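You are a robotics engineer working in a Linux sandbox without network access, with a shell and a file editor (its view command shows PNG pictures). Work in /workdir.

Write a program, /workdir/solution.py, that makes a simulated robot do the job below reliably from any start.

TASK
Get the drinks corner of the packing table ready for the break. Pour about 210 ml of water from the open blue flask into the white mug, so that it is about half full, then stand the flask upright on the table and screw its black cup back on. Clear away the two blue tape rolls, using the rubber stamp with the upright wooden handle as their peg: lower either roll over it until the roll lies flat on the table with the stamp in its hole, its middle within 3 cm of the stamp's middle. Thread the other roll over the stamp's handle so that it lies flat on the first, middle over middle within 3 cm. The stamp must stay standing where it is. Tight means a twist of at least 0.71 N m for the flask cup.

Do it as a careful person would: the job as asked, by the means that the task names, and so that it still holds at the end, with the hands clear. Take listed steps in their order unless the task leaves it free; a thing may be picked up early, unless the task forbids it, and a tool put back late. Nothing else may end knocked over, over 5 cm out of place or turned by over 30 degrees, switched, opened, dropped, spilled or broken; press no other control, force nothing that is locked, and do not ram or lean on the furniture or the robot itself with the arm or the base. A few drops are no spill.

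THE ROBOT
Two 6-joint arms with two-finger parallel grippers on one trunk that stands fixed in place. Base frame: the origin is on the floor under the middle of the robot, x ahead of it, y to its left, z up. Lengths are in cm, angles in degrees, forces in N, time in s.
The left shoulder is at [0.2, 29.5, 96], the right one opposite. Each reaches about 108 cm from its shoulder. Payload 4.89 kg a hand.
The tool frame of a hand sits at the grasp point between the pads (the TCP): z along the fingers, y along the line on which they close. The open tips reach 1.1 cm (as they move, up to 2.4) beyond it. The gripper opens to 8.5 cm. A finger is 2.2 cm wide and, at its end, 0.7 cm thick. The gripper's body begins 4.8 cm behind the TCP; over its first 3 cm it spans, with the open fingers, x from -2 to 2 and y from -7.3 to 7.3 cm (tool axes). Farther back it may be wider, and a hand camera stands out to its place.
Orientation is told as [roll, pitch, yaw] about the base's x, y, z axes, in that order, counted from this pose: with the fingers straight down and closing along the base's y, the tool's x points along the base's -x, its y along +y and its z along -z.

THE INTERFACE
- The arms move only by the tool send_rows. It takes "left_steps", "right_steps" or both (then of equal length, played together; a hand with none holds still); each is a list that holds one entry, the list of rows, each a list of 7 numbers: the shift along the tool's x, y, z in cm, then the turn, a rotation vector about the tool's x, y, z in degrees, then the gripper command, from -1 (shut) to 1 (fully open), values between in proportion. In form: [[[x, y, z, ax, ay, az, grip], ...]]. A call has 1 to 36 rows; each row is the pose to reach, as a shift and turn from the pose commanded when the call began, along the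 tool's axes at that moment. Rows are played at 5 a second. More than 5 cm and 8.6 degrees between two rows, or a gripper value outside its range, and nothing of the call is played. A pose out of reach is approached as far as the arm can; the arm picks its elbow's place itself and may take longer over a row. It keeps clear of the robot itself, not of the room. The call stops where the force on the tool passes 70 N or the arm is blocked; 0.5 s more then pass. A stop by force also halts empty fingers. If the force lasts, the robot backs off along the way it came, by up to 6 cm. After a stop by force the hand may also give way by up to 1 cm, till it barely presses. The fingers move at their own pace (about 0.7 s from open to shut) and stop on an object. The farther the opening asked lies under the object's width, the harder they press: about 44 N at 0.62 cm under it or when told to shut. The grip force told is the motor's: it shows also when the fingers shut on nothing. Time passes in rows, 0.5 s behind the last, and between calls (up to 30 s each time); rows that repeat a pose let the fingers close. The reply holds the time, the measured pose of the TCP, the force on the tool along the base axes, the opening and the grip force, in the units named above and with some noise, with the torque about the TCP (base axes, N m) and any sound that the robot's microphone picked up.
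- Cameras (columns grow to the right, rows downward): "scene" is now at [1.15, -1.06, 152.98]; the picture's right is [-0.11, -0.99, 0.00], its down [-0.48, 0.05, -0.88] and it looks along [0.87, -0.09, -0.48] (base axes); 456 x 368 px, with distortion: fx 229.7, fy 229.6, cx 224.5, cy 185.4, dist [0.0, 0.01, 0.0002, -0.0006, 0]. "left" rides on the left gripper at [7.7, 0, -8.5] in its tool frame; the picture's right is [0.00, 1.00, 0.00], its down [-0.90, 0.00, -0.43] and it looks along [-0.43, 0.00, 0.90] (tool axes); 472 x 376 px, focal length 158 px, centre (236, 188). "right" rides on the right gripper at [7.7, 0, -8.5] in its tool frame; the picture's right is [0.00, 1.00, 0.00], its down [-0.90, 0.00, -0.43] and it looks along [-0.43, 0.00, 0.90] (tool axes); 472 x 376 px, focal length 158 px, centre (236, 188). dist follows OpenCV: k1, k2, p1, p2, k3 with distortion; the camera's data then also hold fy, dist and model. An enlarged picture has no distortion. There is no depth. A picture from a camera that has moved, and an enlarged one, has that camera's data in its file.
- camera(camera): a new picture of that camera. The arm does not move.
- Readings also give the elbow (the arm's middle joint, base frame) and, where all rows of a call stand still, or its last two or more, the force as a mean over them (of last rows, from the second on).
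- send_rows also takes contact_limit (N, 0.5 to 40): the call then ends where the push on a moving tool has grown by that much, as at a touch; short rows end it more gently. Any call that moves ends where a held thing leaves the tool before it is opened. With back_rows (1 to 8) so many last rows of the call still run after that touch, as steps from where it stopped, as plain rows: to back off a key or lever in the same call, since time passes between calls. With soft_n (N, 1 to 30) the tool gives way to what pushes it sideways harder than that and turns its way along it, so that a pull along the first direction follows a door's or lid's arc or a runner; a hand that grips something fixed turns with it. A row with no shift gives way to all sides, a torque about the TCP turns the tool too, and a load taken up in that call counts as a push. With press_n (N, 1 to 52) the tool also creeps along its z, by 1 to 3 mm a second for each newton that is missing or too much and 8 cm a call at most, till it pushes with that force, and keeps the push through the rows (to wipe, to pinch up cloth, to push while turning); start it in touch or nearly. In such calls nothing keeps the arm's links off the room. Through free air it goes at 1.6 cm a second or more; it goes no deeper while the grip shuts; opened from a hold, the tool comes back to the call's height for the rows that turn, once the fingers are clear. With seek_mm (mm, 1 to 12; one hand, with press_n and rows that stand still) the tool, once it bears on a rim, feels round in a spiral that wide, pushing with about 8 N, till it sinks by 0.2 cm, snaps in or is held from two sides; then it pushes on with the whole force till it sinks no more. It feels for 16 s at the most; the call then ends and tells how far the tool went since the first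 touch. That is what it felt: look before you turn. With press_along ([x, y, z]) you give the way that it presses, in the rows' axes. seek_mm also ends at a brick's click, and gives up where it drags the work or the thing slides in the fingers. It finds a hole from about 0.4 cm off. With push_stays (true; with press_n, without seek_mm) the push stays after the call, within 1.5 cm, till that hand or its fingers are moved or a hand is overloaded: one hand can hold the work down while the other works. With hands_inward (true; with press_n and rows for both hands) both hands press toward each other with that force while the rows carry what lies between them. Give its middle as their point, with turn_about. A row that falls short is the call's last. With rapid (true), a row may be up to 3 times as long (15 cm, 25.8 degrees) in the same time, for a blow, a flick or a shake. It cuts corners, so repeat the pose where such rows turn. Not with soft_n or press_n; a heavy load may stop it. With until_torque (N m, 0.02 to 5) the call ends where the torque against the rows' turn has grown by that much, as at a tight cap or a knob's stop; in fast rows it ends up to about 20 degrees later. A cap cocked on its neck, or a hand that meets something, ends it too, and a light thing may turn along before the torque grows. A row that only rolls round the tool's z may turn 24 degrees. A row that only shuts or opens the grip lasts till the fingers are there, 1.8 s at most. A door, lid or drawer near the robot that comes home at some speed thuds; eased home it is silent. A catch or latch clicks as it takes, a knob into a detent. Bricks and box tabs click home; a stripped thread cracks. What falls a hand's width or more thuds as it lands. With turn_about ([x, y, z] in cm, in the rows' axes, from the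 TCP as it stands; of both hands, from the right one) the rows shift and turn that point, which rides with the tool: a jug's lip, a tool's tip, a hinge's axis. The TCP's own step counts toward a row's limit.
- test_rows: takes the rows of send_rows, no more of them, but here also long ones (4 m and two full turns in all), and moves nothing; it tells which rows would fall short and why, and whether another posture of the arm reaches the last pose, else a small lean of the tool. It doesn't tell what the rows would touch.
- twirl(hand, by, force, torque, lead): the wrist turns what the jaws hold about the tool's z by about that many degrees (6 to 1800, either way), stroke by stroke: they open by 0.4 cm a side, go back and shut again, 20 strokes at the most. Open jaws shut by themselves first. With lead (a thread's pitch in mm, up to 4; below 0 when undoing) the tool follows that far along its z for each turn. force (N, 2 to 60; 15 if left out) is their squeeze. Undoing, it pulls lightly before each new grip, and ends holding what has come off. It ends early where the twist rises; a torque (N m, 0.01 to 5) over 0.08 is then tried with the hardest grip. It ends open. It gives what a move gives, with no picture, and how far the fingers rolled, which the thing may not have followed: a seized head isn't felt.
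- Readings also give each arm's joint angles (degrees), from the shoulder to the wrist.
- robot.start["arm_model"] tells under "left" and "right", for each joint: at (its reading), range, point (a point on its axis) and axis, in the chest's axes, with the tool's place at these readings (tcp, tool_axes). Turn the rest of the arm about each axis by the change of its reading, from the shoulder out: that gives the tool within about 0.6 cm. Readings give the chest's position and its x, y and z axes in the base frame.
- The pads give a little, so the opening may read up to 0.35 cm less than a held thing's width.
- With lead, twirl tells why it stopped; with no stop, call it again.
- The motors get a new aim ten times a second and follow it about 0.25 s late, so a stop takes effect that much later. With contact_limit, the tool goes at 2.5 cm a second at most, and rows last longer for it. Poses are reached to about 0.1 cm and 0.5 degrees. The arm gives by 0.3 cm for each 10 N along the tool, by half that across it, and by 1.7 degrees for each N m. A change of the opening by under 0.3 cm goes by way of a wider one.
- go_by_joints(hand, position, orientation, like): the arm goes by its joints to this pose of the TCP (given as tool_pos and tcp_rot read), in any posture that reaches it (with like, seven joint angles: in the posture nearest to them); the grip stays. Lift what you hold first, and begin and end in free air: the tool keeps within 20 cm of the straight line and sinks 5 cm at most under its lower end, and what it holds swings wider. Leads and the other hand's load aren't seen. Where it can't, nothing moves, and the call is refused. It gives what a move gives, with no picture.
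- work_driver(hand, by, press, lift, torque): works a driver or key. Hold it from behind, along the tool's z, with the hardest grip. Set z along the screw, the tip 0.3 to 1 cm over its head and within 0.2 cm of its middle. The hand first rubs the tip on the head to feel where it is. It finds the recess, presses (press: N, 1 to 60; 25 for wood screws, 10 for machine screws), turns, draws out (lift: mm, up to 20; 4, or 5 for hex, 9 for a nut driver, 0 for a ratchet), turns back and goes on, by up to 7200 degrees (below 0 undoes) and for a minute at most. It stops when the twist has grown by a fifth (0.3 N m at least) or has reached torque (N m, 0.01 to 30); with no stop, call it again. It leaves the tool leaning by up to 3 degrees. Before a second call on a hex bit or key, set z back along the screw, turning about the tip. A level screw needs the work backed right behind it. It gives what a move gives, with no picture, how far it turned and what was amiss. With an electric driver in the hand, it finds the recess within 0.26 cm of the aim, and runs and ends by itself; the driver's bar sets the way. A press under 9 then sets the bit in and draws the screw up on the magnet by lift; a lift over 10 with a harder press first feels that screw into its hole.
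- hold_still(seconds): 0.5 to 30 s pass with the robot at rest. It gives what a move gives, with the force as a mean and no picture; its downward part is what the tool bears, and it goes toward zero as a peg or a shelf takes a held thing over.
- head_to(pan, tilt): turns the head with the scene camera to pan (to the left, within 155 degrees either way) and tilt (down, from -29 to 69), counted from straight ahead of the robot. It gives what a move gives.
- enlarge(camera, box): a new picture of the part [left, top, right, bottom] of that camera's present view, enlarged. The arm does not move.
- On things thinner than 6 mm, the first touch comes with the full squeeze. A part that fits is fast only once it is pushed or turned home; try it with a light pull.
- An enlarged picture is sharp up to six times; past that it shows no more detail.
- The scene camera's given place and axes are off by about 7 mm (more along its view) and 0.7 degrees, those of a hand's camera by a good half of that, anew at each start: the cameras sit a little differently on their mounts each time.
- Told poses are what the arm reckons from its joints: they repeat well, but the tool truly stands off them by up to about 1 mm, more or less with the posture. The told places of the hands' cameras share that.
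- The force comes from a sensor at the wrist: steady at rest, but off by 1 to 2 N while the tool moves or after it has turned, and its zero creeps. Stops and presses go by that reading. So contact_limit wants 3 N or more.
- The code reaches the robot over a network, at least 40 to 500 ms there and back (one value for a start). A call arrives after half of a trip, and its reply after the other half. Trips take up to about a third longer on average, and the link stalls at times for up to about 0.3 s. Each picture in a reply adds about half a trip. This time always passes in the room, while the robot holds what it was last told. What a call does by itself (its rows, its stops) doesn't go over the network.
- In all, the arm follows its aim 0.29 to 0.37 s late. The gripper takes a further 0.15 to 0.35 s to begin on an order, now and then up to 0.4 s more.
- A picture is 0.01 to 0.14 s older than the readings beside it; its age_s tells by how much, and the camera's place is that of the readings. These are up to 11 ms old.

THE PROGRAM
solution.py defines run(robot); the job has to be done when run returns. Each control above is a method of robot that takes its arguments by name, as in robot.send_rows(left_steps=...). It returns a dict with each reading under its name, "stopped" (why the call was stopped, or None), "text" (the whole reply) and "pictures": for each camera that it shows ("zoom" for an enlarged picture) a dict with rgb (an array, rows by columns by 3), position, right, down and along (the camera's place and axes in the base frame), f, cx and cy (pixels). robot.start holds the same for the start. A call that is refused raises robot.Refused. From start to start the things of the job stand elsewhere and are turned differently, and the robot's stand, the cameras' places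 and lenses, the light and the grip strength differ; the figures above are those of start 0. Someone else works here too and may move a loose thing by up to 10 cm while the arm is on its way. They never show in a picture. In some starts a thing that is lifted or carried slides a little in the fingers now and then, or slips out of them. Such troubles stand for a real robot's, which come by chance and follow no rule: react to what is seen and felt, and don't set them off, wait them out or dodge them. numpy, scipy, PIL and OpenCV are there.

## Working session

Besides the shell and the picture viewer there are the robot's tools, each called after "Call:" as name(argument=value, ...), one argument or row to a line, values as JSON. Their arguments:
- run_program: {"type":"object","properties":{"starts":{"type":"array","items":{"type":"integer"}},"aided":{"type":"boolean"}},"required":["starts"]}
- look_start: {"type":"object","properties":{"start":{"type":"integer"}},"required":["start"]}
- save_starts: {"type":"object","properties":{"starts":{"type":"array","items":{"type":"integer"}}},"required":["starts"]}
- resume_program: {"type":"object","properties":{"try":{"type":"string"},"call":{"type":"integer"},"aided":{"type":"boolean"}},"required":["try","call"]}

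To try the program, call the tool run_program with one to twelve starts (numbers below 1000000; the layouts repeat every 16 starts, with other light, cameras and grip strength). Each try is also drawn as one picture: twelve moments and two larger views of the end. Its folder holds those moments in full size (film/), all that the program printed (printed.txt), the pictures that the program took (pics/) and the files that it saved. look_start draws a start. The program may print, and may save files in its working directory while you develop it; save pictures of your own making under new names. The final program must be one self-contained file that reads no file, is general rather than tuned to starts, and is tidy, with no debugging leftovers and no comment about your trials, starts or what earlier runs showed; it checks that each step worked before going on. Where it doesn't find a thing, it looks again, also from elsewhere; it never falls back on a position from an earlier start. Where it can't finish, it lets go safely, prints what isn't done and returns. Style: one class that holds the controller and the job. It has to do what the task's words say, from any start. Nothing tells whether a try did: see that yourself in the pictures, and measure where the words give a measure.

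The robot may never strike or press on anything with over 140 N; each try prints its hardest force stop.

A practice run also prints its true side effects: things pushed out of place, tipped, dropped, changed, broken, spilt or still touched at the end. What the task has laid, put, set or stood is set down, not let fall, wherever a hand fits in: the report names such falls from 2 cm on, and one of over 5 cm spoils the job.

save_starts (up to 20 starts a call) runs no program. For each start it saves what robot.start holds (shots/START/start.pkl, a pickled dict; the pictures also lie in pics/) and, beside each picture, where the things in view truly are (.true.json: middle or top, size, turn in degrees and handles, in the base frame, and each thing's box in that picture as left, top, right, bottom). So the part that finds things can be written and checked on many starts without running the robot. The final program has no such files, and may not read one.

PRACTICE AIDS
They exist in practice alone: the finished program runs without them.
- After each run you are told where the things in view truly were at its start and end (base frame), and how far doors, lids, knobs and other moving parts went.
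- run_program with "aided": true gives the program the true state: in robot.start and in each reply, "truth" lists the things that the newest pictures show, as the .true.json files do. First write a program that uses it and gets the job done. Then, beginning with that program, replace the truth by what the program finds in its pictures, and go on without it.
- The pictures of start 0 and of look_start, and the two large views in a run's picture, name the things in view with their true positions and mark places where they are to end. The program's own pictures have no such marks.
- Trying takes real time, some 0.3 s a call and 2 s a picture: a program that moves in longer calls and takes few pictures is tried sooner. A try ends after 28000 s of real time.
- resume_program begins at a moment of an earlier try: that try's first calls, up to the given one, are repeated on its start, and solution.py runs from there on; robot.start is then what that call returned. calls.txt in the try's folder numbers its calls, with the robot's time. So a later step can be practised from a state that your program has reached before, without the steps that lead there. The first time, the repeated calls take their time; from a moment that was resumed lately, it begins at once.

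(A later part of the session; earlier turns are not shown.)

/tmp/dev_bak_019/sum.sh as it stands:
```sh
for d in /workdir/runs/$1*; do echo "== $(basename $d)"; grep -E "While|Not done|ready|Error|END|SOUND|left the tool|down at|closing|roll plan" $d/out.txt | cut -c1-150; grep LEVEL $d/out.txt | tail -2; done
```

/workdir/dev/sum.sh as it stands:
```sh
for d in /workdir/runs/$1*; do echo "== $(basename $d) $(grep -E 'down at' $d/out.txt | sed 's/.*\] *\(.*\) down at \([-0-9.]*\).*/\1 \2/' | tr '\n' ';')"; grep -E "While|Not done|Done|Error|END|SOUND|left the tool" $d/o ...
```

Call:
run_program(
  starts=[32,33,35,37,38,40,41,42,43,44,45,46],
  aided=true,
)

```text
start 32: the program ran to its end; ended at 413 s after 338 calls; force stops 0; side effects: none; picture: runs/020_start32/film.png
truly, at the start (base frame, cm): vacuum flask middle [65.2, 5.0, 102.6], turned -88.0 degrees; enamel mug middle [83.1, -28.6, 94.0], turned -52.0 degrees; packing table top top [87.8, 48.0, 90.0], turned -90.0 degrees; masking tape middle [77.8, 31.8, 91.2], turned -110.0 degrees; masking tape middle [91.2, -5.9, 91.2], turned -98.0 degrees; flask cup middle [63.0, 15.0, 93.3], turned 180.0 degrees; rubber stamp middle [66.2, 29.3, 93.9], turned 180.0 degrees
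truly, at the end (base frame, cm): vacuum flask middle [67.7, -14.0, 102.6], turned -109.0 degrees; enamel mug middle [83.1, -28.6, 94.0], turned -52.0 degrees; packing table top top [87.8, 48.0, 90.0], turned -90.0 degrees; masking tape middle [66.1, 29.1, 91.2], turned -175.0 degrees; masking tape middle [66.2, 29.1, 93.7], turned -68.0 degrees
truly, parts that move: sandal strap turns from 0 (shut) to 125 (open) degrees: -0 at the start, -0 to -0 on the way, -0 at the end; sandal strap turns from 0 (shut) to 125 (open) degrees: -0 at the start, -0 to -0 on the way, -0 at the end; spray bottle trigger turns from 0 (shut) to 20 (open) degrees: -0 at the start, -0 to -0 on the way, -0 at the end; desk fan vanes turns from 0 (shut) to 180 (open) degrees: 0 at the start, 0 to 0 on the way, 0 at the end; desk fan speed dial turns from 0 (shut) to 120 (open) degrees: 0 at the start, 0 to 0 on the way, 0 at the end; sandal strap turns from 0 (shut) to 125 (open) degrees: -0 at the start, -0 to -0 on the way, -0 at the end

start 33: the program ran to its end; ended at 724 s after 416 calls; force stops 0; side effects: none; picture: runs/020_start33/film.png
truly, at the start (base frame, cm): vacuum flask middle [61.0, -14.9, 102.6], turned 174.0 degrees; enamel mug middle [79.3, -30.3, 94.0], turned 74.0 degrees; packing table top top [87.8, 43.0, 90.0], turned -90.0 degrees; masking tape middle [87.8, 16.3, 91.2], turned -119.0 degrees; masking tape middle [89.3, -7.4, 91.2], turned -173.0 degrees; flask cup middle [63.0, 10.0, 93.3], turned 180.0 degrees
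truly, at the end (base frame, cm): vacuum flask middle [64.2, -18.9, 102.6], turned 170.0 degrees; enamel mug middle [79.3, -30.3, 94.0], turned 74.0 degrees; packing table top top [87.8, 43.0, 90.0], turned -90.0 degrees; masking tape middle [70.7, 8.7, 91.2], turned -91.0 degrees; masking tape middle [70.8, 8.1, 93.7], turned -90.0 degrees
truly, parts that move: sandal strap turns from 0 (shut) to 125 (open) degrees: -0 at the start, -0 to -0 on the way, -0 at the end; sandal strap turns from 0 (shut) to 125 (open) degrees: -0 at the start, -0 to -0 on the way, -0 at the end; spray bottle trigger turns from 0 (shut) to 20 (open) degrees: -0 at the start, -0 to -0 on the way, -0 at the end; desk fan vanes turns from 0 (shut) to 180 (open) degrees: 0 at the start, 0 to 0 on the way, 0 at the end; desk fan speed dial turns from 0 (shut) to 120 (open) degrees: 0 at the start, 0 to 0 on the way, 0 at the end; sandal strap turns from 0 (shut) to 125 (open) degrees: -0 at the start, -0 to -0 on the way, -0 at the end

start 35: the program ran to its end; ended at 481 s after 345 calls; force stops 0; side effects: none; picture: runs/020_start35/film.png
truly, at the start (base frame, cm): vacuum flask middle [57.8, -9.0, 102.6], turned 8.0 degrees; enamel mug middle [64.3, -42.6, 94.0], turned -82.0 degrees; packing table top top [87.8, 38.0, 90.0], turned -90.0 degrees; masking tape middle [89.1, 24.3, 91.2], turned -4.0 degrees; masking tape middle [85.9, -15.6, 91.2], turned 70.0 degrees; flask cup middle [63.0, 5.0, 93.3], turned -180.0 degrees
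truly, at the end (base frame, cm): vacuum flask middle [71.3, -24.0, 102.6], turned -23.0 degrees; enamel mug middle [64.3, -42.6, 94.0], turned -82.0 degrees; packing table top top [87.8, 38.0, 90.0], turned -90.0 degrees; masking tape middle [76.5, 17.0, 91.2], turned -47.0 degrees; masking tape middle [76.6, 17.4, 93.7], turned 81.0 degrees
truly, parts that move: sandal strap turns from 0 (shut) to 125 (open) degrees: -0 at the start, -0 to -0 on the way, -0 at the end; sandal strap turns from 0 (shut) to 125 (open) degrees: -0 at the start, -0 to -0 on the way, -0 at the end; sandal strap turns from 0 (shut) to 125 (open) degrees: -0 at the start, -0 to -0 on the way, -0 at the end; desk fan vanes turns from 0 (shut) to 180 (open) degrees: 0 at the start, 0 to 0 on the way, 0 at the end; desk fan speed dial turns from 0 (shut) to 120 (open) degrees: 0 at the start, 0 to 0 on the way, 0 at the end; spray bottle trigger turns from 0 (shut) to 20 (open) degrees: -0 at the start, -0 to -0 on the way, -0 at the end

start 37: the program ran to its end; ended at 491 s after 390 calls; force stops 0; side effects: none; picture: runs/020_start37/film.png
truly, at the start (base frame, cm): vacuum flask middle [67.9, 0.3, 102.6], turned -177.0 degrees; enamel mug middle [59.7, -27.2, 94.0], turned 102.0 degrees; packing table top top [87.8, 48.0, 90.0], turned -90.0 degrees; masking tape middle [84.5, 15.7, 91.2], turned 14.0 degrees; masking tape middle [83.5, -0.3, 91.2], turned 176.0 degrees
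truly, at the end (base frame, cm): vacuum flask middle [78.0, -28.0, 102.6], turned -132.0 degrees; enamel mug middle [59.7, -27.2, 94.0], turned 102.0 degrees; packing table top top [87.8, 48.0, 90.0], turned -90.0 degrees; masking tape middle [60.8, 36.3, 91.2], turned 4.0 degrees; masking tape middle [60.7, 35.7, 93.7], turned -155.0 degrees
truly, parts that move: sandal strap turns from 0 (shut) to 125 (open) degrees: -0 at the start, -0 to -0 on the way, -0 at the end; sandal strap turns from 0 (shut) to 125 (open) degrees: -0 at the start, -0 to -0 on the way, -0 at the end; spray bottle trigger turns from 0 (shut) to 20 (open) degrees: -0 at the start, -0 to -0 on the way, -0 at the end; desk fan vanes turns from 0 (shut) to 180 (open) degrees: 0 at the start, 0 to 0 on the way, 0 at the end; desk fan speed dial turns from 0 (shut) to 120 (open) degrees: 0 at the start, 0 to 0 on the way, 0 at the end; sandal strap turns from 0 (shut) to 125 (open) degrees: -0 at the start, -0 to -0 on the way, -0 at the end

start 38: the program ran to its end; ended at 542 s after 375 calls; force stops 0; side effects: none; picture: runs/020_start38/film.png
truly, at the start (base frame, cm): vacuum flask middle [75.2, 23.6, 102.6], turned -4.0 degrees; enamel mug middle [82.3, -42.1, 94.0], turned 144.0 degrees; packing table top top [87.8, 43.0, 90.0], turned -90.0 degrees; masking tape middle [77.2, 7.6, 91.2], turned -93.0 degrees; masking tape middle [84.1, -10.4, 91.2], turned 72.0 degrees
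truly, at the end (base frame, cm): vacuum flask middle [67.5, -28.7, 102.6], turned -25.0 degrees; enamel mug middle [82.3, -42.1, 94.0], turned 144.0 degrees; packing table top top [87.8, 43.0, 90.0], turned -90.0 degrees; masking tape middle [86.2, 17.7, 91.2], turned -70.0 degrees; masking tape middle [86.2, 18.5, 93.7], turned 106.0 degrees; flask cup middle [67.5, -28.7, 113.2], turned 147.0 degrees
truly, parts that move: sandal strap turns from 0 (shut) to 125 (open) degrees: -0 at the start, -0 to -0 on the way, -0 at the end; sandal strap turns from 0 (shut) to 125 (open) degrees: -0 at the start, -0 to -0 on the way, -0 at the end; spray bottle trigger turns from 0 (shut) to 20 (open) degrees: -0 at the start, -0 to -0 on the way, -0 at the end; desk fan vanes turns from 0 (shut) to 180 (open) degrees: 0 at the start, 0 to 0 on the way, 0 at the end; desk fan speed dial turns from 0 (shut) to 120 (open) degrees: 0 at the start, 0 to 0 on the way, 0 at the end; sandal strap turns from 0 (shut) to 125 (open) degrees: -0 at the start, -0 to -0 on the way, -0 at the end

start 40: the program ran to its end; ended at 433 s after 345 calls; force stops 0; side effects: none; picture: runs/020_start40/film.png
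truly, at the start (base frame, cm): vacuum flask middle [74.2, -14.5, 102.6], turned -66.0 degrees; enamel mug middle [69.1, -40.2, 94.0], turned 136.0 degrees; packing table top top [92.8, 38.0, 90.0], turned -90.0 degrees; masking tape middle [91.0, 18.8, 91.2], turned -176.0 degrees; masking tape middle [89.1, -14.8, 91.2], turned -66.0 degrees; flask cup middle [68.0, 5.0, 93.3], turned 180.0 degrees
truly, at the end (base frame, cm): vacuum flask middle [65.5, -26.8, 102.6], turned -77.0 degrees; enamel mug middle [69.1, -40.2, 94.0], turned 136.0 degrees; packing table top top [92.8, 38.0, 90.0], turned -90.0 degrees; masking tape middle [88.5, 0.1, 91.2], turned -31.0 degrees; masking tape middle [88.4, 0.6, 93.7], turned 149.0 degrees; flask cup middle [65.5, -26.8, 113.2], turned 167.0 degrees
truly, parts that move: sandal strap turns from 0 (shut) to 125 (open) degrees: -0 at the start, -0 to -0 on the way, -0 at the end; sandal strap turns from 0 (shut) to 125 (open) degrees: -0 at the start, -0 to -0 on the way, -0 at the end; desk fan vanes turns from 0 (shut) to 180 (open) degrees: 0 at the start, 0 to 0 on the way, 0 at the end; desk fan speed dial turns from 0 (shut) to 120 (open) degrees: 0 at the start, 0 to 0 on the way, 0 at the end; sandal strap turns from 0 (shut) to 125 (open) degrees: -0 at the start, -0 to -0 on the way, -0 at the end; spray bottle trigger turns from 0 (shut) to 20 (open) degrees: -0 at the start, -0 to -0 on the way, -0 at the end

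start 41: the program ran to its end; ended at 433 s after 340 calls; force stops 0; side effects: none; picture: runs/020_start41/film.png
truly, at the start (base frame, cm): vacuum flask middle [78.9, 7.3, 102.6], turned 82.0 degrees; enamel mug middle [58.1, -37.6, 94.0], turned 77.0 degrees; packing table top top [87.8, 43.0, 90.0], turned -90.0 degrees; masking tape middle [85.2, 28.4, 91.2], turned 144.0 degrees; masking tape middle [90.1, -7.0, 91.2], turned 78.0 degrees; flask cup middle [63.0, 10.0, 93.3], turned 180.0 degrees
truly, at the end (base frame, cm): vacuum flask middle [78.2, -29.6, 102.6], turned -42.0 degrees; enamel mug middle [58.1, -37.6, 94.0], turned 77.0 degrees; packing table top top [87.8, 43.0, 90.0], turned -90.0 degrees; masking tape middle [76.4, 16.4, 91.2], turned 106.0 degrees; masking tape middle [76.5, 16.4, 93.7], turned 72.0 degrees
truly, parts that move: sandal strap turns from 0 (shut) to 125 (open) degrees: -0 at the start, -0 to -0 on the way, -0 at the end; sandal strap turns from 0 (shut) to 125 (open) degrees: -0 at the start, -0 to -0 on the way, -0 at the end; desk fan vanes turns from 0 (shut) to 180 (open) degrees: 0 at the start, 0 to 0 on the way, 0 at the end; desk fan speed dial turns from 0 (shut) to 120 (open) degrees: 0 at the start, 0 to 0 on the way, 0 at the end; sandal strap turns from 0 (shut) to 125 (open) degrees: -0 at the start, -0 to -0 on the way, -0 at the end; spray bottle trigger turns from 0 (shut) to 20 (open) degrees: -0 at the start, -0 to -0 on the way, -0 at the end

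start 42: the program ran to its end; ended at 414 s after 338 calls; force stops 0; side effects: none; picture: runs/020_start42/film.png
truly, at the start (base frame, cm): vacuum flask middle [73.3, -6.3, 102.6], turned -37.0 degrees; enamel mug middle [72.6, -22.1, 94.0], turned -9.0 degrees; packing table top top [87.8, 38.0, 90.0], turned -90.0 degrees; masking tape middle [93.1, 0.3, 91.2], turned 156.0 degrees; masking tape middle [94.5, -15.7, 91.2], turned 111.0 degrees; flask cup middle [63.0, 5.0, 93.3], turned 180.0 degrees
truly, at the end (base frame, cm): vacuum flask middle [68.1, -42.5, 102.6], turned -54.0 degrees; enamel mug middle [72.6, -22.1, 94.0], turned -9.0 degrees; packing table top top [87.8, 38.0, 90.0], turned -90.0 degrees; masking tape middle [76.7, 17.3, 91.2], turned 169.0 degrees; masking tape middle [76.7, 16.9, 93.7], turned 167.0 degrees; flask cup middle [68.1, -42.5, 113.2], turned 144.0 degrees
truly, parts that move: sandal strap turns from 0 (shut) to 125 (open) degrees: -0 at the start, -0 to -0 on the way, -0 at the end; sandal strap turns from 0 (shut) to 125 (open) degrees: -0 at the start, -0 to -0 on the way, -0 at the end; sandal strap turns from 0 (shut) to 125 (open) degrees: -0 at the start, -0 to -0 on the way, -0 at the end; desk fan vanes turns from 0 (shut) to 180 (open) degrees: 0 at the start, 0 to 0 on the way, 0 at the end; desk fan speed dial turns from 0 (shut) to 120 (open) degrees: 0 at the start, 0 to 0 on the way, 0 at the end; spray bottle trigger turns from 0 (shut) to 20 (open) degrees: -0 at the start, -0 to -0 on the way, -0 at the end

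start 43: the program ran to its end; ended at 526 s after 418 calls; force stops 0; side effects: none; picture: runs/020_start43/film.png
truly, at the start (base frame, cm): vacuum flask middle [75.9, -5.2, 102.6], turned -52.0 degrees; enamel mug middle [70.2, -21.0, 94.0], turned -177.0 degrees; packing table top top [87.8, 38.0, 90.0], turned -90.0 degrees; masking tape middle [85.1, 13.5, 91.2], turned -180.0 degrees; masking tape middle [84.2, -29.0, 91.2], turned 96.0 degrees; flask cup middle [63.0, 5.0, 93.3], turned 180.0 degrees
truly, at the end (base frame, cm): vacuum flask middle [60.5, -35.5, 102.6], turned -81.0 degrees; enamel mug middle [70.2, -21.0, 94.0], turned -177.0 degrees; packing table top top [87.8, 38.0, 90.0], turned -90.0 degrees; masking tape middle [70.5, 26.5, 91.2], turned -179.0 degrees; masking tape middle [70.6, 26.5, 93.7], turned 62.0 degrees; flask cup middle [60.5, -35.5, 113.2], turned 152.0 degrees
truly, parts that move: sandal strap turns from 0 (shut) to 125 (open) degrees: -0 at the start, -0 to -0 on the way, -0 at the end; sandal strap turns from 0 (shut) to 125 (open) degrees: -0 at the start, -0 to -0 on the way, -0 at the end; sandal strap turns from 0 (shut) to 125 (open) degrees: -0 at the start, -0 to -0 on the way, -0 at the end; desk fan vanes turns from 0 (shut) to 180 (open) degrees: 0 at the start, 0 to 0 on the way, 0 at the end; desk fan speed dial turns from 0 (shut) to 120 (open) degrees: 0 at the start, 0 to 0 on the way, 0 at the end; spray bottle trigger turns from 0 (shut) to 20 (open) degrees: -0 at the start, -0 to -0 on the way, -0 at the end

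start 44: the program ran to its end; ended at 435 s after 368 calls; force stops 0; side effects: none; picture: runs/020_start44/film.png
truly, at the start (base frame, cm): vacuum flask middle [65.0, -6.3, 102.6], turned -131.0 degrees; enamel mug middle [79.0, -32.4, 94.0], turned -109.0 degrees; packing table top top [87.8, 43.0, 90.0], turned -90.0 degrees; masking tape middle [89.3, 27.5, 91.2], turned 177.0 degrees; masking tape middle [96.7, -11.1, 91.2], turned -12.0 degrees
truly, at the end (base frame, cm): vacuum flask middle [64.3, -18.8, 102.6], turned -140.0 degrees; enamel mug middle [79.0, -32.4, 94.0], turned -109.0 degrees; packing table top top [87.8, 43.0, 90.0], turned -90.0 degrees; masking tape middle [78.7, 31.1, 91.2], turned 132.0 degrees; masking tape middle [78.8, 31.1, 93.7], turned 29.0 degrees
truly, parts that move: sandal strap turns from 0 (shut) to 125 (open) degrees: -0 at the start, -0 to -0 on the way, -0 at the end; sandal strap turns from 0 (shut) to 125 (open) degrees: -0 at the start, -0 to -0 on the way, -0 at the end; spray bottle trigger turns from 0 (shut) to 20 (open) degrees: -0 at the start, -0 to -0 on the way, -0 at the end; desk fan vanes turns from 0 (shut) to 180 (open) degrees: 0 at the start, 0 to 0 on the way, 0 at the end; desk fan speed dial turns from 0 (shut) to 120 (open) degrees: 0 at the start, 0 to 0 on the way, 0 at the end; sandal strap turns from 0 (shut) to 125 (open) degrees: -0 at the start, -0 to -0 on the way, -0 at the end

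start 45: the program ran to its end; ended at 480 s after 334 calls; force stops 0; side effects: none; picture: runs/020_start45/film.png
truly, at the start (base frame, cm): vacuum flask middle [58.5, 21.1, 102.6], turned -58.0 degrees; enamel mug middle [66.2, -26.0, 94.0], turned 173.0 degrees; packing table top top [87.8, 43.0, 90.0], turned -90.0 degrees; masking tape middle [82.1, 11.0, 91.2], turned 53.0 degrees; masking tape middle [90.1, -10.8, 91.2], turned 21.0 degrees
truly, at the end (base frame, cm): vacuum flask middle [60.7, -39.9, 102.6], turned -131.0 degrees; enamel mug middle [66.2, -26.0, 94.0], turned 173.0 degrees; packing table top top [87.8, 43.0, 90.0], turned -90.0 degrees; masking tape middle [87.4, 22.2, 91.2], turned 79.0 degrees; masking tape middle [87.5, 22.2, 93.7], turned 57.0 degrees; flask cup middle [60.7, -39.9, 113.2], turned 153.0 degrees
truly, parts that move: sandal strap turns from 0 (shut) to 125 (open) degrees: -0 at the start, -0 to -0 on the way, -0 at the end; sandal strap turns from 0 (shut) to 125 (open) degrees: -0 at the start, -0 to -0 on the way, -0 at the end; spray bottle trigger turns from 0 (shut) to 20 (open) degrees: -0 at the start, -0 to -0 on the way, -0 at the end; desk fan vanes turns from 0 (shut) to 180 (open) degrees: 0 at the start, 0 to 0 on the way, 0 at the end; desk fan speed dial turns from 0 (shut) to 120 (open) degrees: 0 at the start, 0 to 0 on the way, 0 at the end; sandal strap turns from 0 (shut) to 125 (open) degrees: -0 at the start, -0 to -0 on the way, -0 at the end

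start 46: the program ran to its end; ended at 502 s after 403 calls; force stops 0; side effects: none; picture: runs/020_start46/film.png
truly, at the start (base frame, cm): vacuum flask middle [67.7, -2.4, 102.6], turned 28.0 degrees; enamel mug middle [63.4, -29.8, 94.0], turned 4.0 degrees; masking tape middle [84.5, 11.4, 91.2], turned -8.0 degrees; masking tape middle [82.6, -7.2, 91.2], turned -28.0 degrees; flask cup middle [63.0, 10.0, 93.3], turned 180.0 degrees
truly, at the end (base frame, cm): vacuum flask middle [77.9, -33.0, 102.6], turned 57.0 degrees; enamel mug middle [63.4, -29.8, 94.0], turned 4.0 degrees; packing table top top [87.8, 43.0, 90.0], turned -90.0 degrees; masking tape middle [81.7, 32.8, 91.2], turned 38.0 degrees; masking tape middle [81.6, 32.8, 93.7], turned 20.0 degrees
truly, parts that move: sandal strap turns from 0 (shut) to 125 (open) degrees: -0 at the start, -0 to -0 on the way, -0 at the end; sandal strap turns from 0 (shut) to 125 (open) degrees: -0 at the start, -0 to -0 on the way, -0 at the end; spray bottle trigger turns from 0 (shut) to 20 (open) degrees: -0 at the start, -0 to -0 on the way, -0 at the end; desk fan vanes turns from 0 (shut) to 180 (open) degrees: 0 at the start, 0 to 0 on the way, 0 at the end; desk fan speed dial turns from 0 (shut) to 120 (open) degrees: 0 at the start, 0 to 0 on the way, 0 at the end; sandal strap turns from 0 (shut) to 125 (open) degrees: -0 at the start, -0 to -0 on the way, -0 at the end
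```

```bash
cd /workdir; sh dev/sum.sh 020; for d in runs/020*; do echo $d $(grep LEVEL $d/out.txt | grep -v None | awk '{print $4":"$5}'); done; grep "TRUE stamp" runs/020*/out.txt | cut -c6-130
```

```text
== 020_start32 flask 0.33;cup 0.42;roll 2 0.08;roll 1 -0.01;
Done: about 210 ml in the mug, the flask closed tight and both rolls on the stamp.
[338 413s] END cpu 17
== 020_start33 flask 0.47;cup 0.45;roll 1 0.01;roll 2 -0.01;
   [286] send_rows STOP stopped in row 9 (left hand): the held thing left the tool; the commanded pose is now the  0.0 8.5
[286 484s]   !! travel the left arm did not get through (stopped in row 9 (left hand): the held thing left the tool; the commanded
While trying to lay the first roll round the stamp: the left arm did not get through (stopped in row 9 (left hand): the held thing
   [305] send_rows STOP stopped in row 7 (left hand): the held thing left the tool; the commanded pose is now the  0.0 8.5
While trying to lay the first roll round the stamp: the roll has slipped.
   [329] send_rows STOP stopped in row 9 (left hand): the held thing left the tool; the commanded pose is now the  0.0 8.5
[329 561s]   !! travel the left arm did not get through (stopped in row 9 (left hand): the held thing left the tool; the commanded
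While trying to lay the first roll round the stamp: the left arm did not get through (stopped in row 9 (left hand): the held thing
   [380] send_rows STOP stopped in row 7 (left hand): the held thing left the tool; the commanded pose is now the  0.0 8.5
While trying to lay the second roll on the first: the roll has slipped.
Done: about 204 ml in the mug, the flask closed tight and both rolls on the stamp.
[416 724s] END cpu 18
== 020_start35 flask 0.54;cup 0.42;roll 1 0.05;roll 2 0.12;
Done: about 208 ml in the mug, the flask closed tight and both rolls on the stamp.
[345 481s] END cpu 19
== 020_start37 flask 0.28;cup 0.46;roll 1 0.54;roll 2 0.07;
   [228] send_rows STOP stopped in row 15 (right hand): the held thing left the tool; the commanded pose is now th 8.52 0.0
[228 228s]   !! travel the right arm did not get through (stopped in row 15 (right hand): the held thing left the tool; the comman
While trying to screw the cup on: the right arm did not get through (stopped in row 15 (right hand): the held thing left the tool;
While trying to lay the first roll round the stamp: the roll is no longer where it was.
Done: about 203 ml in the mug, the flask closed tight and both rolls on the stamp.
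[390 491s] END cpu 21
== 020_start38 flask 0.32;cup 0.39;roll 2 0.12;roll 1 0.14;
While trying to lay the first roll round the stamp: the roll is not to be seen in its place.
Done: about 213 ml in the mug, the flask closed tight and both rolls on the stamp.
[375 542s] END cpu 20
== 020_start40 flask 0.21;cup 5.49;roll 2 -0.06;roll 1 -0.0;
Done: about 209 ml in the mug, the flask closed tight and both rolls on the stamp.
[345 433s] END cpu 20
== 020_start41 flask 0.32;cup 0.4;roll 2 -0.03;roll 1 0.0;
Done: about 210 ml in the mug, the flask closed tight and both rolls on the stamp.
[340 433s] END cpu 17
== 020_start42 flask 0.21;cup 0.38;roll 1 -0.09;roll 2 -0.07;
Done: about 213 ml in the mug, the flask closed tight and both rolls on the stamp.
[338 414s] END cpu 17
== 020_start43 flask 0.07;cup 5.45;roll 1 -0.06;roll 2 -0.05;
While trying to lay the second roll on the first: the roll is no longer where it was.
Done: about 201 ml in the mug, the flask closed tight and both rolls on the stamp.
[418 526s] END cpu 28
== 020_start44 flask 0.27;cup 0.44;roll 1 -0.07;roll 2 -0.08;
   [232] send_rows STOP stopped in row 9 (right hand): the held thing left the tool; the commanded pose is now the 8.53 0.0
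[232 210s]   !! travel the right arm did not get through (stopped in row 9 (right hand): the held thing left the tool; the command
While trying to screw the cup on: the right arm did not get through (stopped in row 9 (right hand): the held thing left the tool; 
Done: about 207 ml in the mug, the flask closed tight and both rolls on the stamp.
[368 435s] END cpu 20
== 020_start45 flask 0.07;cup 5.39;roll 2 -0.09;roll 1 -0.12;
Done: about 212 ml in the mug, the flask closed tight and both rolls on the stamp.
[334 480s] END cpu 18
== 020_start46 flask 0.3;cup 5.37;roll 1 0.03;roll 2 -0.04;
   [232] send_rows STOP stopped in row 10 (right hand): the held thing left the tool; the commanded pose is now th 8.51 0.0
[232 225s]   !! travel the right arm did not get through (stopped in row 10 (right hand): the held thing left the tool; the comman
While trying to screw the cup on: the right arm did not get through (stopped in row 10 (right hand): the held thing left the tool;
   [259] send_rows STOP stopped in row 15 (right hand): the held thing left the tool; the commanded pose is now th 8.51 0.0
[259 258s]   !! travel the right arm did not get through (stopped in row 15 (right hand): the held thing left the tool; the comman
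While trying to screw the cup on: the right arm did not get through (stopped in row 15 (right hand): the held thing left the tool;
Done: about 209 ml in the mug, the flask closed tight and both rolls on the stamp.
[403 502s] END cpu 22
runs/020_start32 88.1:170 88.6:189 89.0:210
runs/020_start33 85.9:157 86.9:195 87.3:204
runs/020_start35 85.9:116 87.1:151 87.7:172 88.9:208
runs/020_start37 85.0:55 86.0:85 87.0:124 88.0:146 88.9:179 89.6:203
runs/020_start38 88.3:178 88.4:190 88.9:197 89.2:213
runs/020_start40 87.1:138 88.0:178 88.4:190 88.9:209
runs/020_start41 86.2:102 86.9:128 88.0:164 88.8:190 89.2:210
runs/020_start42 86.1:114 87.1:145 88.0:175 88.5:199 88.9:213
runs/020_start43 87.0:122 88.2:178 88.6:201
runs/020_start44 87.9:154 89.0:184 89.4:207
runs/020_start45 85.8:101 87.2:145 87.8:159 88.8:195 89.3:212
runs/020_start46 85.1:85 85.8:106 87.3:148 87.7:174 88.8:199 88.7:209
```

```bash
cd /workdir && awk '/stack_roll 0/{f=1} f' runs/020_start33/out.txt | grep -vE "> travel (left|right) \[ 3|confirm (flask|mug|stamp) scene|> review|> find|> clear" | cut -c1-190 | head -90
```

```text
[268 457s] > stack_roll 0
[273 457s]    confirm roll 1 scene [87.96 16.25 90.03] lean 0.0 yaw -0 sup 0.96 err [ 0.16 -0.05  0.08]
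[274 457s]    confirm roll 2 scene [89.32 -7.45 90.03] lean 0.0 yaw -0 sup 0.99 err [ 0.02 -0.05  0.08]
[274 457s]  roll plan roll 1 left 5.1
[274 457s]  > take left roll 1  4.2
[274 457s]   > reach_for left roll 1  4.2
[274 457s]    > travel left [ 86.63  20.62 102.23] lean 135.0
[277 466s]    confirm roll 1 left [87.71 16.49 90.03] lean 0.0 yaw -0 sup 0.91 err [-0.09  0.19  0.08]
[280 471s]    confirm roll 1 left [87.69 16.49 90.03] lean 0.0 yaw -0 sup 0.88 err [-0.11  0.19  0.08]
[285 480s]   in hand roll 1 left [87.65 16.68 95.01] lean 0.3 yaw 6 sup 0.93 err [-0.14  0.18  0.06] TRUE slid [ 0.1 -0.  -0.1] tilt 0 vs 0 open 2.03 rel [-0.   0.2 -0. ] [-0.3  0.1 -0. ]
[285 480s]  > travel left [ 70.07  13.18 105.23] lean 135.0
   [286] send_rows STOP stopped in row 9 (left hand): the held thing left the tool; the commanded pose is now the  0.0 8.5
[286 484s]   !! travel the left arm did not get through (stopped in row 9 (left hand): the held thing left the tool; the commanded pose is now the measured one)
While trying to lay the first roll round the stamp: the left arm did not get through (stopped in row 9 (left hand): the held thing left the tool; the commanded pose is now the measured one).
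[287 486s]  > let_go left
[290 496s] > stack_roll 0
   [291] TRUE roll now [84.2 16.9 91.2] tilt 0 was [87.8 16.3 91.2]
[295 496s]    confirm roll 1 scene [84.36 16.89 90.03] lean 0.0 yaw 3 sup 1.00 err [ 0.16 -0.01  0.08]
[296 496s]    confirm roll 2 scene [89.32 -7.45 90.03] lean 0.0 yaw -0 sup 1.00 err [ 0.02 -0.05  0.08]
[296 496s]  roll plan roll 1 left 4.6
[296 496s]  > take left roll 1  4.2
[296 496s]   > reach_for left roll 1  4.2
[296 496s]    > travel left [ 83.08  21.28 102.23] lean 135.0
[299 506s]    confirm roll 1 left [84.14 17.09 90.03] lean 0.0 yaw 3 sup 0.91 err [-0.06  0.19  0.08]
[302 511s]    confirm roll 1 left [84.15 17.11 90.03] lean 0.0 yaw 3 sup 0.85 err [-0.05  0.21  0.08]
   [305] send_rows STOP stopped in row 7 (left hand): the held thing left the tool; the commanded pose is now the  0.0 8.5
[307 520s]   in hand roll 1 left [83.89 17.7  95.36] lean 11.8 yaw 5 sup 0.14 err [-0.42  0.13  5.39] TRUE slid [ 0.3  0.3 -5.1] tilt 0 vs 0 open 0.0 rel [-0.3  0.6  0.3] [ 8.3  8.4 -2.4]
[307 520s]   > let_go left
[309 527s]   !! take the roll has slipped
While trying to lay the first roll round the stamp: the roll has slipped.
[311 534s] > stack_roll 0
[316 534s]    confirm roll 1 scene [84.63 17.41 90.03] lean 0.0 yaw 7 sup 1.00 err [0.13 0.01 0.08]
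[317 534s]    confirm roll 2 scene [89.33 -7.45 90.03] lean 0.0 yaw -0 sup 1.00 err [ 0.03 -0.05  0.08]
[317 534s]  roll plan roll 1 left 4.5
[317 534s]  > take left roll 1  4.2
[317 534s]   > reach_for left roll 1  4.2
[317 534s]    > travel left [ 82.92  21.49 102.23] lean 135.0
[320 543s]    confirm roll 1 left [84.41 17.64 90.03] lean 0.0 yaw 7 sup 0.91 err [-0.09  0.24  0.08]
[323 548s]    confirm roll 1 left [84.39 17.63 90.03] lean 0.0 yaw 7 sup 0.84 err [-0.11  0.23  0.08]
[328 557s]   in hand roll 1 left [84.35 17.75 95.01] lean 0.6 yaw 6 sup 0.92 err [-0.15  0.16  0.06] TRUE slid [ 0.1 -0.  -0. ] tilt 0 vs 0 open 2.03 rel [-0.   0.1  0. ] [-1.  0. -0.]
[328 557s]  > travel left [ 70.07  13.18 105.23] lean 135.0
   [329] send_rows STOP stopped in row 9 (left hand): the held thing left the tool; the commanded pose is now the  0.0 8.5
[329 561s]   !! travel the left arm did not get through (stopped in row 9 (left hand): the held thing left the tool; the commanded pose is now the measured one)
While trying to lay the first roll round the stamp: the left arm did not get through (stopped in row 9 (left hand): the held thing left the tool; the commanded pose is now the measured one).
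[330 562s]  > let_go left
[333 573s] > stack_roll 0
   [334] TRUE roll now [83.5 17.  91.2] tilt 0 was [84.2 16.9 91.2]
[338 573s]    confirm roll 1 scene [83.65 17.   90.03] lean 0.0 yaw 3 sup 1.00 err [ 0.15 -0.    0.08]
[339 573s]    confirm roll 2 scene [89.32 -7.45 90.03] lean 0.0 yaw -0 sup 1.00 err [ 0.02 -0.05  0.08]
[339 573s]  roll plan roll 1 left 4.7
[339 573s]  > take left roll 1  4.2
[339 573s]   > reach_for left roll 1  4.2
[339 573s]    > travel left [ 82.37  21.39 102.23] lean 135.0
[342 582s]    confirm roll 1 left [83.41 17.2  90.03] lean 0.0 yaw 3 sup 0.90 err [-0.09  0.2   0.08]
[345 587s]    confirm roll 1 left [83.39 17.22 90.02] lean 0.0 yaw 3 sup 0.87 err [-0.11  0.22  0.07]
[350 596s]   in hand roll 1 left [83.44 17.32 95.07] lean 0.5 yaw 6 sup 0.93 err [-0.06  0.23  0.02] TRUE slid [ 0.1 -0.1  0. ] tilt 0 vs 0 open 2.03 rel [0.  0.1 0. ] [-0.6 -0.  -0. ]
[350 596s]  > travel left [ 70.07  13.18 105.23] lean 135.0
[353 601s]  in hand roll 1 left [ 70.89   8.76 101.97] lean 0.4 yaw 0 sup 0.84 err [-0.12  0.16  0.02] TRUE slid [ 0.1 -0.  -0. ] tilt 0 vs 0 open 2.03 rel [-0.   0.1 -0. ] [-0.4  0.  -0. ]
[355 601s]  confirm stamp left [70.9   8.61 90.02] lean 0.0 yaw -0 sup 0.75 err [-0.1   0.21  0.07]
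[358 606s]  in hand roll 1 left [70.68  8.83 99.58] lean 0.2 yaw 0 sup 0.94 err [-0.12  0.23  0.03] TRUE slid [ 0.1 -0.1  0. ] tilt 0 vs 0 open 2.03 rel [0.  0.1 0. ] [-0.4 -0.2  0. ]
   [360] send_rows STOP stopped in row 6 (left hand): the force on the tool changed by as much as was asked; the c 2.03 8.5
[360 618s]  roll 1 down at 0.01 [-0.1, -0.1, -0.3] [69.82 13.27 93.23]
   [363] TRUE roll now [70.7  8.7 91.2] tilt 0 was [ 70.8   8.6 100.8]
[364 624s]  confirm roll 1 left [70.65  8.92 90.05] lean 0.4 yaw 0 sup 0.89 err [-0.04  0.23  0.1 ]
[366 631s] > stack_roll 1
[371 631s]    confirm roll 2 scene [89.32 -7.45 90.03] lean 0.0 yaw -0 sup 0.99 err [ 0.02 -0.05  0.08]
[371 631s]  roll plan roll 2 left 4.0
[371 631s]  > take left roll 2  4.2
[371 631s]   > reach_for left roll 2  4.2
[371 631s]    > travel left [ 84.79  -6.91 102.23] lean 135.0
[374 640s]    confirm roll 2 left [89.45 -7.44 90.03] lean 0.0 yaw -0 sup 0.99 err [ 0.15 -0.04  0.08]
[377 645s]    confirm roll 2 left [89.46 -7.45 90.02] lean 0.0 yaw -0 sup 0.87 err [ 0.16 -0.05  0.07]
   [380] send_rows STOP stopped in row 7 (left hand): the held thing left the tool; the commanded pose is now the  0.0 8.5
[382 654s]   in hand roll 2 left [90.16 -7.84 95.43] lean 7.4 yaw -86 sup 0.22 err [ 0.49 -0.39  5.47] TRUE slid [ 0.1 -0.1 -4.7] tilt 0 vs 0 open 0.0 rel [0.4 0.6 0.8] [3.1 6.4 0.4]
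[382 654s]   > let_go left
[384 661s]   !! take the roll has slipped
While trying to lay the second roll on the first: the roll has slipped.
[386 668s] > stack_roll 1
[391 668s]    confirm roll 2 scene [89.59 -7.65 90.03] lean 0.0 yaw -87 sup 0.99 err [-0.01 -0.05  0.08]
[391 668s]  roll plan roll 2 left 4.0
[391 668s]  > take left roll 2  4.2
[391 668s]   > reach_for left roll 2  4.2
[391 668s]    > travel left [ 84.95  -6.94 102.23] lean 135.0
[394 678s]    confirm roll 2 left [89.72 -7.64 90.03] lean 0.0 yaw -87 sup 0.99 err [ 0.12 -0.04  0.08]
[397 682s]    confirm roll 2 left [89.73 -7.65 90.03] lean 0.0 yaw -87 sup 0.87 err [ 0.13 -0.05  0.08]
[402 692s]   in hand roll 2 left [90.1  -7.92 95.04] lean 2.5 yaw -86 sup 0.92 err [ 0.17 -0.08 -0.02] TRUE slid [ 0.1 -0.1 -0. ] tilt 2 vs 0 open 2.03 rel [ 0.3  0.3 -0. ] [ 1.2 -2.  -0. ]
[402 692s]  > travel left [ 69.72   3.63 105.4 ] lean 137.0
[405 699s]  in hand roll 2 left [ 70.59   8.43 101.94] lean 0.4 yaw -1 sup 0.93 err [-0.01  0.24 -0.01] TRUE slid [ 0.2  0.1 -0. ] tilt 0 vs 2 open 2.03 rel [ 0.2  0.4 -0. ] [ 1. -2. -0.]
[407 699s]  confirm stamp left [71.03  8.56 90.02] lean 0.0 yaw -0 sup 0.62 err [0.03 0.16 0.07]
[410 704s]  in hand roll 2 left [70.84  8.38 99.52] lean 0.4 yaw -0 sup 0.93 err [-0.06  0.27 -0.03] TRUE slid [ 0.2  0.1 -0. ] tilt 0 vs 2 open 2.03 rel [ 0.2  0.4 -0. ] [ 1.4 -2.   0. ]
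```

```bash
cd /workdir && for s in 37 44 46; do echo == $s; awk '/close_flask/{f=1} /screw_down/{f=0} f' runs/020_start$s/out.txt | grep -E "in hand|STOP|TRUE|confirm cup scene|travel (left|right) \[ [4-9]" | cut -c1-170; done
```

```text
== 37
[212 206s]    confirm cup scene [63.07 15.07 89.97] lean 0.0 yaw -0 sup 1.00 
[216 206s]    > travel right [ 63.06  15.06 103.77] lean 180.0
[227 224s]   in hand cup right [63.01 15.05 94.91] lean 0.3 yaw 45 sup 0.82 err [ 0.01  0.13 -0.09] TRUE slid [ 0.1 -0.2  0. ] tilt 0 vs 0 open 7.32 rel [ 0.  -0.1 -0.1] 
[227 224s]  > travel right [ 78.04 -27.91 122.67] lean 180.0
   [228] send_rows STOP stopped in row 15 (right hand): the held thing left the tool; the commanded pose is now th 8.52 0.0
[239 238s]    confirm cup scene [62.06 -1.66 89.97] lean 0.0 yaw -0 sup 1.00 
[243 238s]    > travel right [ 62.06  -1.66 103.77] lean 180.0
   [245] TRUE cup now [62.  -1.8 93.3] tilt 0 was [63.  15.  93.3]
[254 256s]   in hand cup right [61.97 -1.75 94.93] lean 0.1 yaw 36 sup 0.86 err [-0.03  0.05 -0.07] TRUE slid [ 0.1 -0.1 -0. ] tilt 0 vs 0 open 7.36 rel [ 0.  -0.  -0.1] 
[254 256s]  > travel right [ 78.04 -27.91 122.67] lean 180.0
[255 262s]   > travel left [ 72.47 -19.61 101.47] lean 118.0
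[268 278s]   in hand cup right [ 78.1  -27.92 117.71] lean 0.1 yaw 11 sup 0.76 err [ 0.    0.07 -0.09] TRUE slid [ 0.  -0.1 -0. ] tilt 0 vs 0 open 7.36 rel [ 0.  -0.  -0.
   [270] send_rows STOP stopped in row 29 (right hand): the force on the tool changed by as much as was asked; the 7.4 7.36
== 44
[216 191s]    confirm cup scene [63.   10.08 90.07] lean 0.0 yaw -0 sup 1.00 
[220 191s]    > travel right [ 62.98  10.07 103.87] lean 180.0
[231 207s]   in hand cup right [62.96 10.08 95.02] lean 0.1 yaw 43 sup 0.84 err [-0.04  0.08  0.02] TRUE slid [ 0.  -0.  -0.1] tilt 0 vs 0 open 7.37 rel [ 0.   0.  -0.1] 
[231 207s]  > travel right [ 64.29 -18.81 122.77] lean 180.0
   [232] send_rows STOP stopped in row 9 (right hand): the held thing left the tool; the commanded pose is now the 8.53 0.0
[239 220s]    confirm cup scene [63.05  8.3  90.07] lean 0.0 yaw 37 sup 1.00 
[243 220s]    > travel right [ 63.05   8.3  103.87] lean 180.0
   [245] TRUE cup now [63.   8.2 93.3] tilt 0 was [63.  10.  93.3]
[254 237s]   in hand cup right [63.02  8.36 95.02] lean 0.1 yaw 41 sup 0.81 err [0.02 0.16 0.02] TRUE slid [-0.  -0.1 -0.1] tilt 0 vs 0 open 7.29 rel [ 0.  0. -0.] [0. 0.
[254 237s]  > travel right [ 64.29 -18.81 122.77] lean 180.0
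[255 242s]   > travel left [ 56.02 -13.19 101.57] lean 118.0
[268 256s]   in hand cup right [ 64.34 -18.81 117.94] lean 0.4 yaw 22 sup 0.78 err [0.06 0.09 0.04] TRUE slid [-0.1 -0.1 -0.1] tilt 0 vs 0 open 7.29 rel [-0.   0.  -0.1] 
   [270] send_rows STOP stopped in row 28 (right hand): the force on the tool changed by as much as was asked; the 7.32 7.29
== 46
[216 204s]    confirm cup scene [63.02  9.97 89.99] lean 0.0 yaw 0 sup 1.00 
[220 204s]    > travel right [ 63.     9.99 103.79] lean 180.0
[231 222s]   in hand cup right [63.04  9.91 94.98] lean 0.1 yaw 42 sup 0.85 err [ 0.04  0.01 -0.02] TRUE slid [-0.1 -0.1 -0. ] tilt 0 vs 0 open 7.37 rel [-0. -0. -0.] [0.
[231 222s]  > travel right [ 78.02 -32.89 122.69] lean 180.0
   [232] send_rows STOP stopped in row 10 (right hand): the held thing left the tool; the commanded pose is now th 8.51 0.0
[243 235s]    confirm cup scene [67.4  11.37 89.99] lean 0.0 yaw 0 sup 1.00 
[247 235s]    > travel right [ 67.4   11.37 103.79] lean 180.0
   [249] TRUE cup now [67.4 11.4 93.3] tilt 0 was [63.  10.  93.3]
[258 254s]   in hand cup right [67.42 11.4  94.91] lean 0.3 yaw 41 sup 0.86 err [ 0.03 -0.    0.01] TRUE slid [ 0.  -0.  -0.1] tilt 0 vs 0 open 7.37 rel [ 0.  -0.1 -0.1] 
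[258 254s]  > travel right [ 78.02 -32.89 122.69] lean 180.0
   [259] send_rows STOP stopped in row 15 (right hand): the held thing left the tool; the commanded pose is now th 8.51 0.0
[270 268s]    confirm cup scene [64.99 -5.55 89.99] lean 0.0 yaw 0 sup 1.00 
[274 268s]    > travel right [ 64.99  -5.55 103.79] lean 180.0
   [276] TRUE cup now [65.  -5.6 93.3] tilt 0 was [63.  10.  93.3]
[285 286s]   in hand cup right [65.01 -5.55 95.  ] lean 0.1 yaw 32 sup 0.85 err [ 0.01  0.05 -0.  ] TRUE slid [-0.  -0.1  0. ] tilt 0 vs 0 open 7.37 rel [-0. -0.  0.] [0.
[285 286s]  > travel right [ 78.02 -32.89 122.69] lean 180.0
[286 292s]   > travel left [ 74.62 -23.49 101.49] lean 118.0
[299 307s]   in hand cup right [ 78.06 -32.93 117.83] lean 0.2 yaw 7 sup 0.79 err [ 0.05 -0.03 -0.07] TRUE slid [-0.1 -0.   0. ] tilt 0 vs 0 open 7.37 rel [-0. -0. -0.] [
   [301] send_rows STOP stopped in row 9 (right hand): the force on the tool changed by as much as was asked; the  7.24 7.37
   [302] send_rows STOP stopped in row 4 (right hand): it sank and bears again, or is held from two sides; the com 7.24 7.37
```

```bash
cd /workdir && for s in 37 38 43; do echo == $s; grep -B9 -A14 -E "While.*roll is" runs/020_start$s/out.txt | grep -vE "> travel (left|right) \[ 3|confirm (flask|mug|stamp) scene|> review|> find|> clear" | cut -c1-170; done; echo; grep -B8 -A3 "roll 1 down at 0.54" runs/020_start37/out.txt | cut -c1-190
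```

```text
== 37
[317 388s]  roll plan roll 1 left 3.6
[317 388s]  > take left roll 1  4.2
[317 388s]   > reach_for left roll 1  4.2
[317 388s]    > travel left [ 80.1   14.72 102.17] lean 135.0
[320 394s]    confirm roll 1 left [84.56 15.74 89.99] lean 0.0 yaw -0 sup 0.97 err [0.06 0.04 0.04]
   [322] TRUE roll now [79.5 13.3 91.3] tilt 0 was [84.5 15.7 91.2]
   [323] TRUE roll now [79.  13.1 91.2] tilt 0 was [79.5 13.3 91.3]
[323 397s]    confirm roll 1 left [79.03 13.19 89.98] lean 0.0 yaw -0 sup 0.81 err [0.03 0.09 0.03]
[323 397s]    !! reach_for the roll is no longer where it was
While trying to lay the first roll round the stamp: the roll is no longer where it was.
[327 407s] > stack_roll 0
[332 407s]    confirm roll 1 scene [79.04 13.21 89.98] lean 0.0 yaw -0 sup 1.00 err [0.04 0.11 0.03]
[333 407s]    confirm roll 2 scene [83.57 -0.21 89.97] lean 0.0 yaw 0 sup 0.98 err [0.07 0.09 0.02]
[333 407s]  roll plan roll 1 left 4.0
== 38
[292 416s]  roll plan roll 2 left 2.5
[292 416s]  > take left roll 2  4.2
[292 416s]   > reach_for left roll 2  4.2
[292 416s]    > travel left [ 74.46   3.96 102.01] lean 135.0
[295 423s]    confirm roll 2 left [77.21  7.65 89.84] lean 0.0 yaw -0 sup 0.98 err [ 0.01  0.05 -0.11]
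   [297] TRUE roll now [76.3 17.3 91.2] tilt 0 was [77.2  7.6 91.2]
[298 427s]    confirm roll 2 NOT SEEN []
[300 427s]    confirm roll 2 NOT SEEN []
[305 427s]    !! reach_for the roll is not to be seen in its place
While trying to lay the first roll round the stamp: the roll is not to be seen in its place.
[309 442s] > stack_roll 0
[314 442s]    confirm roll 1 scene [ 84.   -10.33  89.82] lean 0.0 yaw -0 sup 0.99 err [-0.1   0.07 -0.13]
[318 442s]    confirm roll 2 scene [76.24 17.45 89.82] lean 0.0 yaw -0 sup 0.99 err [-0.06  0.15 -0.13]
[318 442s]  roll plan roll 2 left 2.5
== 43
[351 436s]  > take right roll 2  4.2
[351 436s]   > reach_for right roll 2  4.2
[351 436s]    > travel right [ 87.91 -31.59 102.34] lean 135.0
[354 442s]    confirm roll 2 right [ 84.17 -29.2   90.14] lean 0.0 yaw -0 sup 0.92 err [-0.03 -0.2   0.19]
   [356] TRUE roll now [ 87.8 -35.8  91.2] tilt 0 was [ 84.2 -29.   91.2]
[357 446s]    confirm roll 2 NOT SEEN []
[359 446s]    confirm roll 2 NOT SEEN [0.18]
[362 446s]    confirm roll 2 right [ 87.82 -35.95  90.15] lean 0.0 yaw 0 sup 1.00 err [ 0.02 -0.15  0.2 ]
[362 446s]    !! reach_for the roll is no longer where it was
While trying to lay the second roll on the first: the roll is no longer where it was.
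[366 458s] > stack_roll 1
[368 458s]    confirm flask NOT SEEN [0.34]
[372 458s]    confirm flask NOT SEEN [0.33]
[375 458s]    confirm roll 2 scene [ 87.72 -35.72  90.15] lean 0.0 yaw -0 sup 0.96 err [-0.08  0.08  0.2 ]
[375 458s]   > travel left [ 72.42  27.3  124.14] lean 165.0
[382 466s]   confirm flask NOT SEEN [0.57]
[383 466s]   confirm flask NOT SEEN [0.5]

[336 412s]    confirm roll 1 left [79.11 13.16 89.98] lean 0.0 yaw -0 sup 0.98 err [0.11 0.06 0.03]
[339 416s]    confirm roll 1 left [79.11 13.2  89.97] lean 0.0 yaw -0 sup 0.89 err [0.11 0.1  0.02]
[344 423s]   in hand roll 1 left [79.14 13.09 95.07] lean 0.7 yaw 18 sup 0.76 err [0.15 0.   0.02] TRUE slid [-0.1 -0.1  0.1] tilt 1 vs 0 open 2.08 rel [ 0.1 -0.1  0.1] [-0.4  0.2  0. ]
[344 423s]  > travel left [ 59.82  40.88 105.17] lean 135.0
[347 428s]  in hand roll 1 left [ 60.54  36.3  101.97] lean 0.6 yaw 0 sup 0.72 err [ 0.04  0.01 -0.08] TRUE slid [-0.  -0.   0.2] tilt 1 vs 0 open 2.08 rel [ 0.  -0.   0.1] [-0.5  0.3  0. ]
[349 428s]  confirm stamp left [60.87 36.16 89.96] lean 0.0 yaw 0 sup 0.82 err [0.07 0.06 0.01]
[352 430s]  in hand roll 1 left [60.67 36.38 99.47] lean 0.1 yaw 0 sup 0.78 err [0.06 0.08 0.02] TRUE slid [-0.1 -0.1  0.1] tilt 0 vs 1 open 2.08 rel [ 0.  -0.1  0.1] [-0.6  0.   0. ]
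   [354] send_rows STOP stopped in row 4 (left hand): the force on the tool changed by as much as was asked; the c 2.04 8.52
[354 440s]  roll 1 down at 0.54 [0.4, 0.1, 0.6] [59.87 40.9  93.64]
   [357] TRUE roll now [60.8 36.3 91.2] tilt 0 was [ 60.6  36.3 100.7]
[358 445s]  confirm roll 1 left [60.81 36.4  90.02] lean 0.6 yaw -0 sup 0.87 err [0.02 0.11 0.07]
[358 445s]  > clear_hands
```

```bash
cd /workdir && for d in runs/020*; do echo $d $(grep -c twist $d/out.txt) $(grep twist $d/out.txt | tail -1 | cut -d' ' -f3-); grep -A3 twist $d/out.txt | grep "confirm cup"| cut -c10-150; done; grep -c "NOT SEEN" runs/020*/out.txt | tr '\n' ' '; awk '/> pour /{f=1} f' runs/020_start43/out.txt | grep -E "NOT SEEN|> find|confirm mug" | cut -c1-120
```

```text
runs/020_start32 20 twist -33.7 [0.04, 0.07, -1.0] [-0.33, 0.03, 0.96] 28.6
]  confirm cup right [ 67.76 -13.96 109.73] lean 0.0 yaw 151 sup 0.91 err [ 0.06  0.04 -0.17]
runs/020_start33 23 twist -31.9 [-0.07, -0.02, -1.14] [0.01, 0.06, 1.19] 29.7
]  confirm cup right [ 64.24 -18.83 110.  ] lean 0.0 yaw 146 sup 0.91 err [0.04 0.07 0.1 ]
runs/020_start35 25 twist -27.9 [-0.04, 0.14, -1.17] [0.24, 0.14, 1.23] 20.6
]  confirm cup right [ 71.21 -24.04 109.72] lean 0.0 yaw 134 sup 0.91 err [ 0.01  0.06 -0.18]
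runs/020_start37 22 twist -30.9 [-0.08, -0.17, -0.94] [0.09, 0.2, 1.01] 43.8
]  confirm cup right [ 78.07 -27.98 109.92] lean 0.0 yaw 124 sup 0.88 err [0.07 0.12 0.02]
runs/020_start38 27 twist -25.3 [0.05, 0.05, -1.0] [-0.15, 0.09, 0.99] 23.0
]  confirm cup right [ 67.42 -28.67 109.77] lean 0.0 yaw 131 sup 0.92 err [-0.08  0.03 -0.13]
runs/020_start40 19 twist -37.4 [0.03, 0.36, -1.09] [0.24, -0.17, 1.06] 41.3
]  confirm cup right [ 65.45 -26.81 109.98] lean 0.0 yaw 131 sup 0.88 err [ 0.15 -0.11  0.08]
runs/020_start41 20 twist -33.2 [0.0, -0.26, -0.94] [-0.05, 0.15, 0.98] 44.6
]  confirm cup right [ 78.27 -29.65 109.94] lean 0.0 yaw 136 sup 0.89 err [ 0.07 -0.05  0.04]
runs/020_start42 20 twist -36.3 [0.06, -0.2, -0.93] [0.15, 0.1, 1.06] 31.7
]  confirm cup right [ 68.1  -42.54 109.96] lean 0.0 yaw 127 sup 0.92 err [ 0.   -0.04  0.06]
runs/020_start43 21 twist -33.9 [-0.03, -0.03, -0.9] [0.49, 0.34, 0.94] 30.7
]  confirm cup right [ 60.53 -35.47 110.11] lean 0.0 yaw 124 sup 0.87 err [0.03 0.03 0.21]
runs/020_start44 16 twist -41.4 [-0.1, 0.15, -1.02] [-0.06, 0.05, 0.93] 28.8
]  confirm cup right [ 64.24 -18.8  110.01] lean 0.0 yaw 146 sup 0.85 err [0.04 0.1  0.11]
runs/020_start45 16 twist -41.0 [-0.12, 0.06, -0.9] [0.41, 0.0, 0.85] 27.9
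]  confirm cup right [ 60.68 -40.08 110.26] lean 0.0 yaw 135 sup 0.91 err [ 0.08 -0.08  0.36]
runs/020_start46 19 twist -35.0 [-0.01, 0.02, -0.89] [-0.01, 0.19, 0.9] 24.8
]  confirm cup right [ 77.8  -32.83 109.95] lean 0.0 yaw 110 sup 0.86 err [-0.    0.07  0.05]
runs/020_start32/out.txt:17 runs/020_start33/out.txt:10 runs/020_start35/out.txt:14 runs/020_start37/out.txt:19 runs/020_start38/out.txt:13 runs/020_start40/out.txt:13 runs/020_start41/out.txt:14 runs/020_start42/out.txt:15 runs/020_start43/out.txt:30 runs/020_start44/out.txt:21 runs/020_start45/out.txt:9 runs/020_start46/out.txt:23 
```

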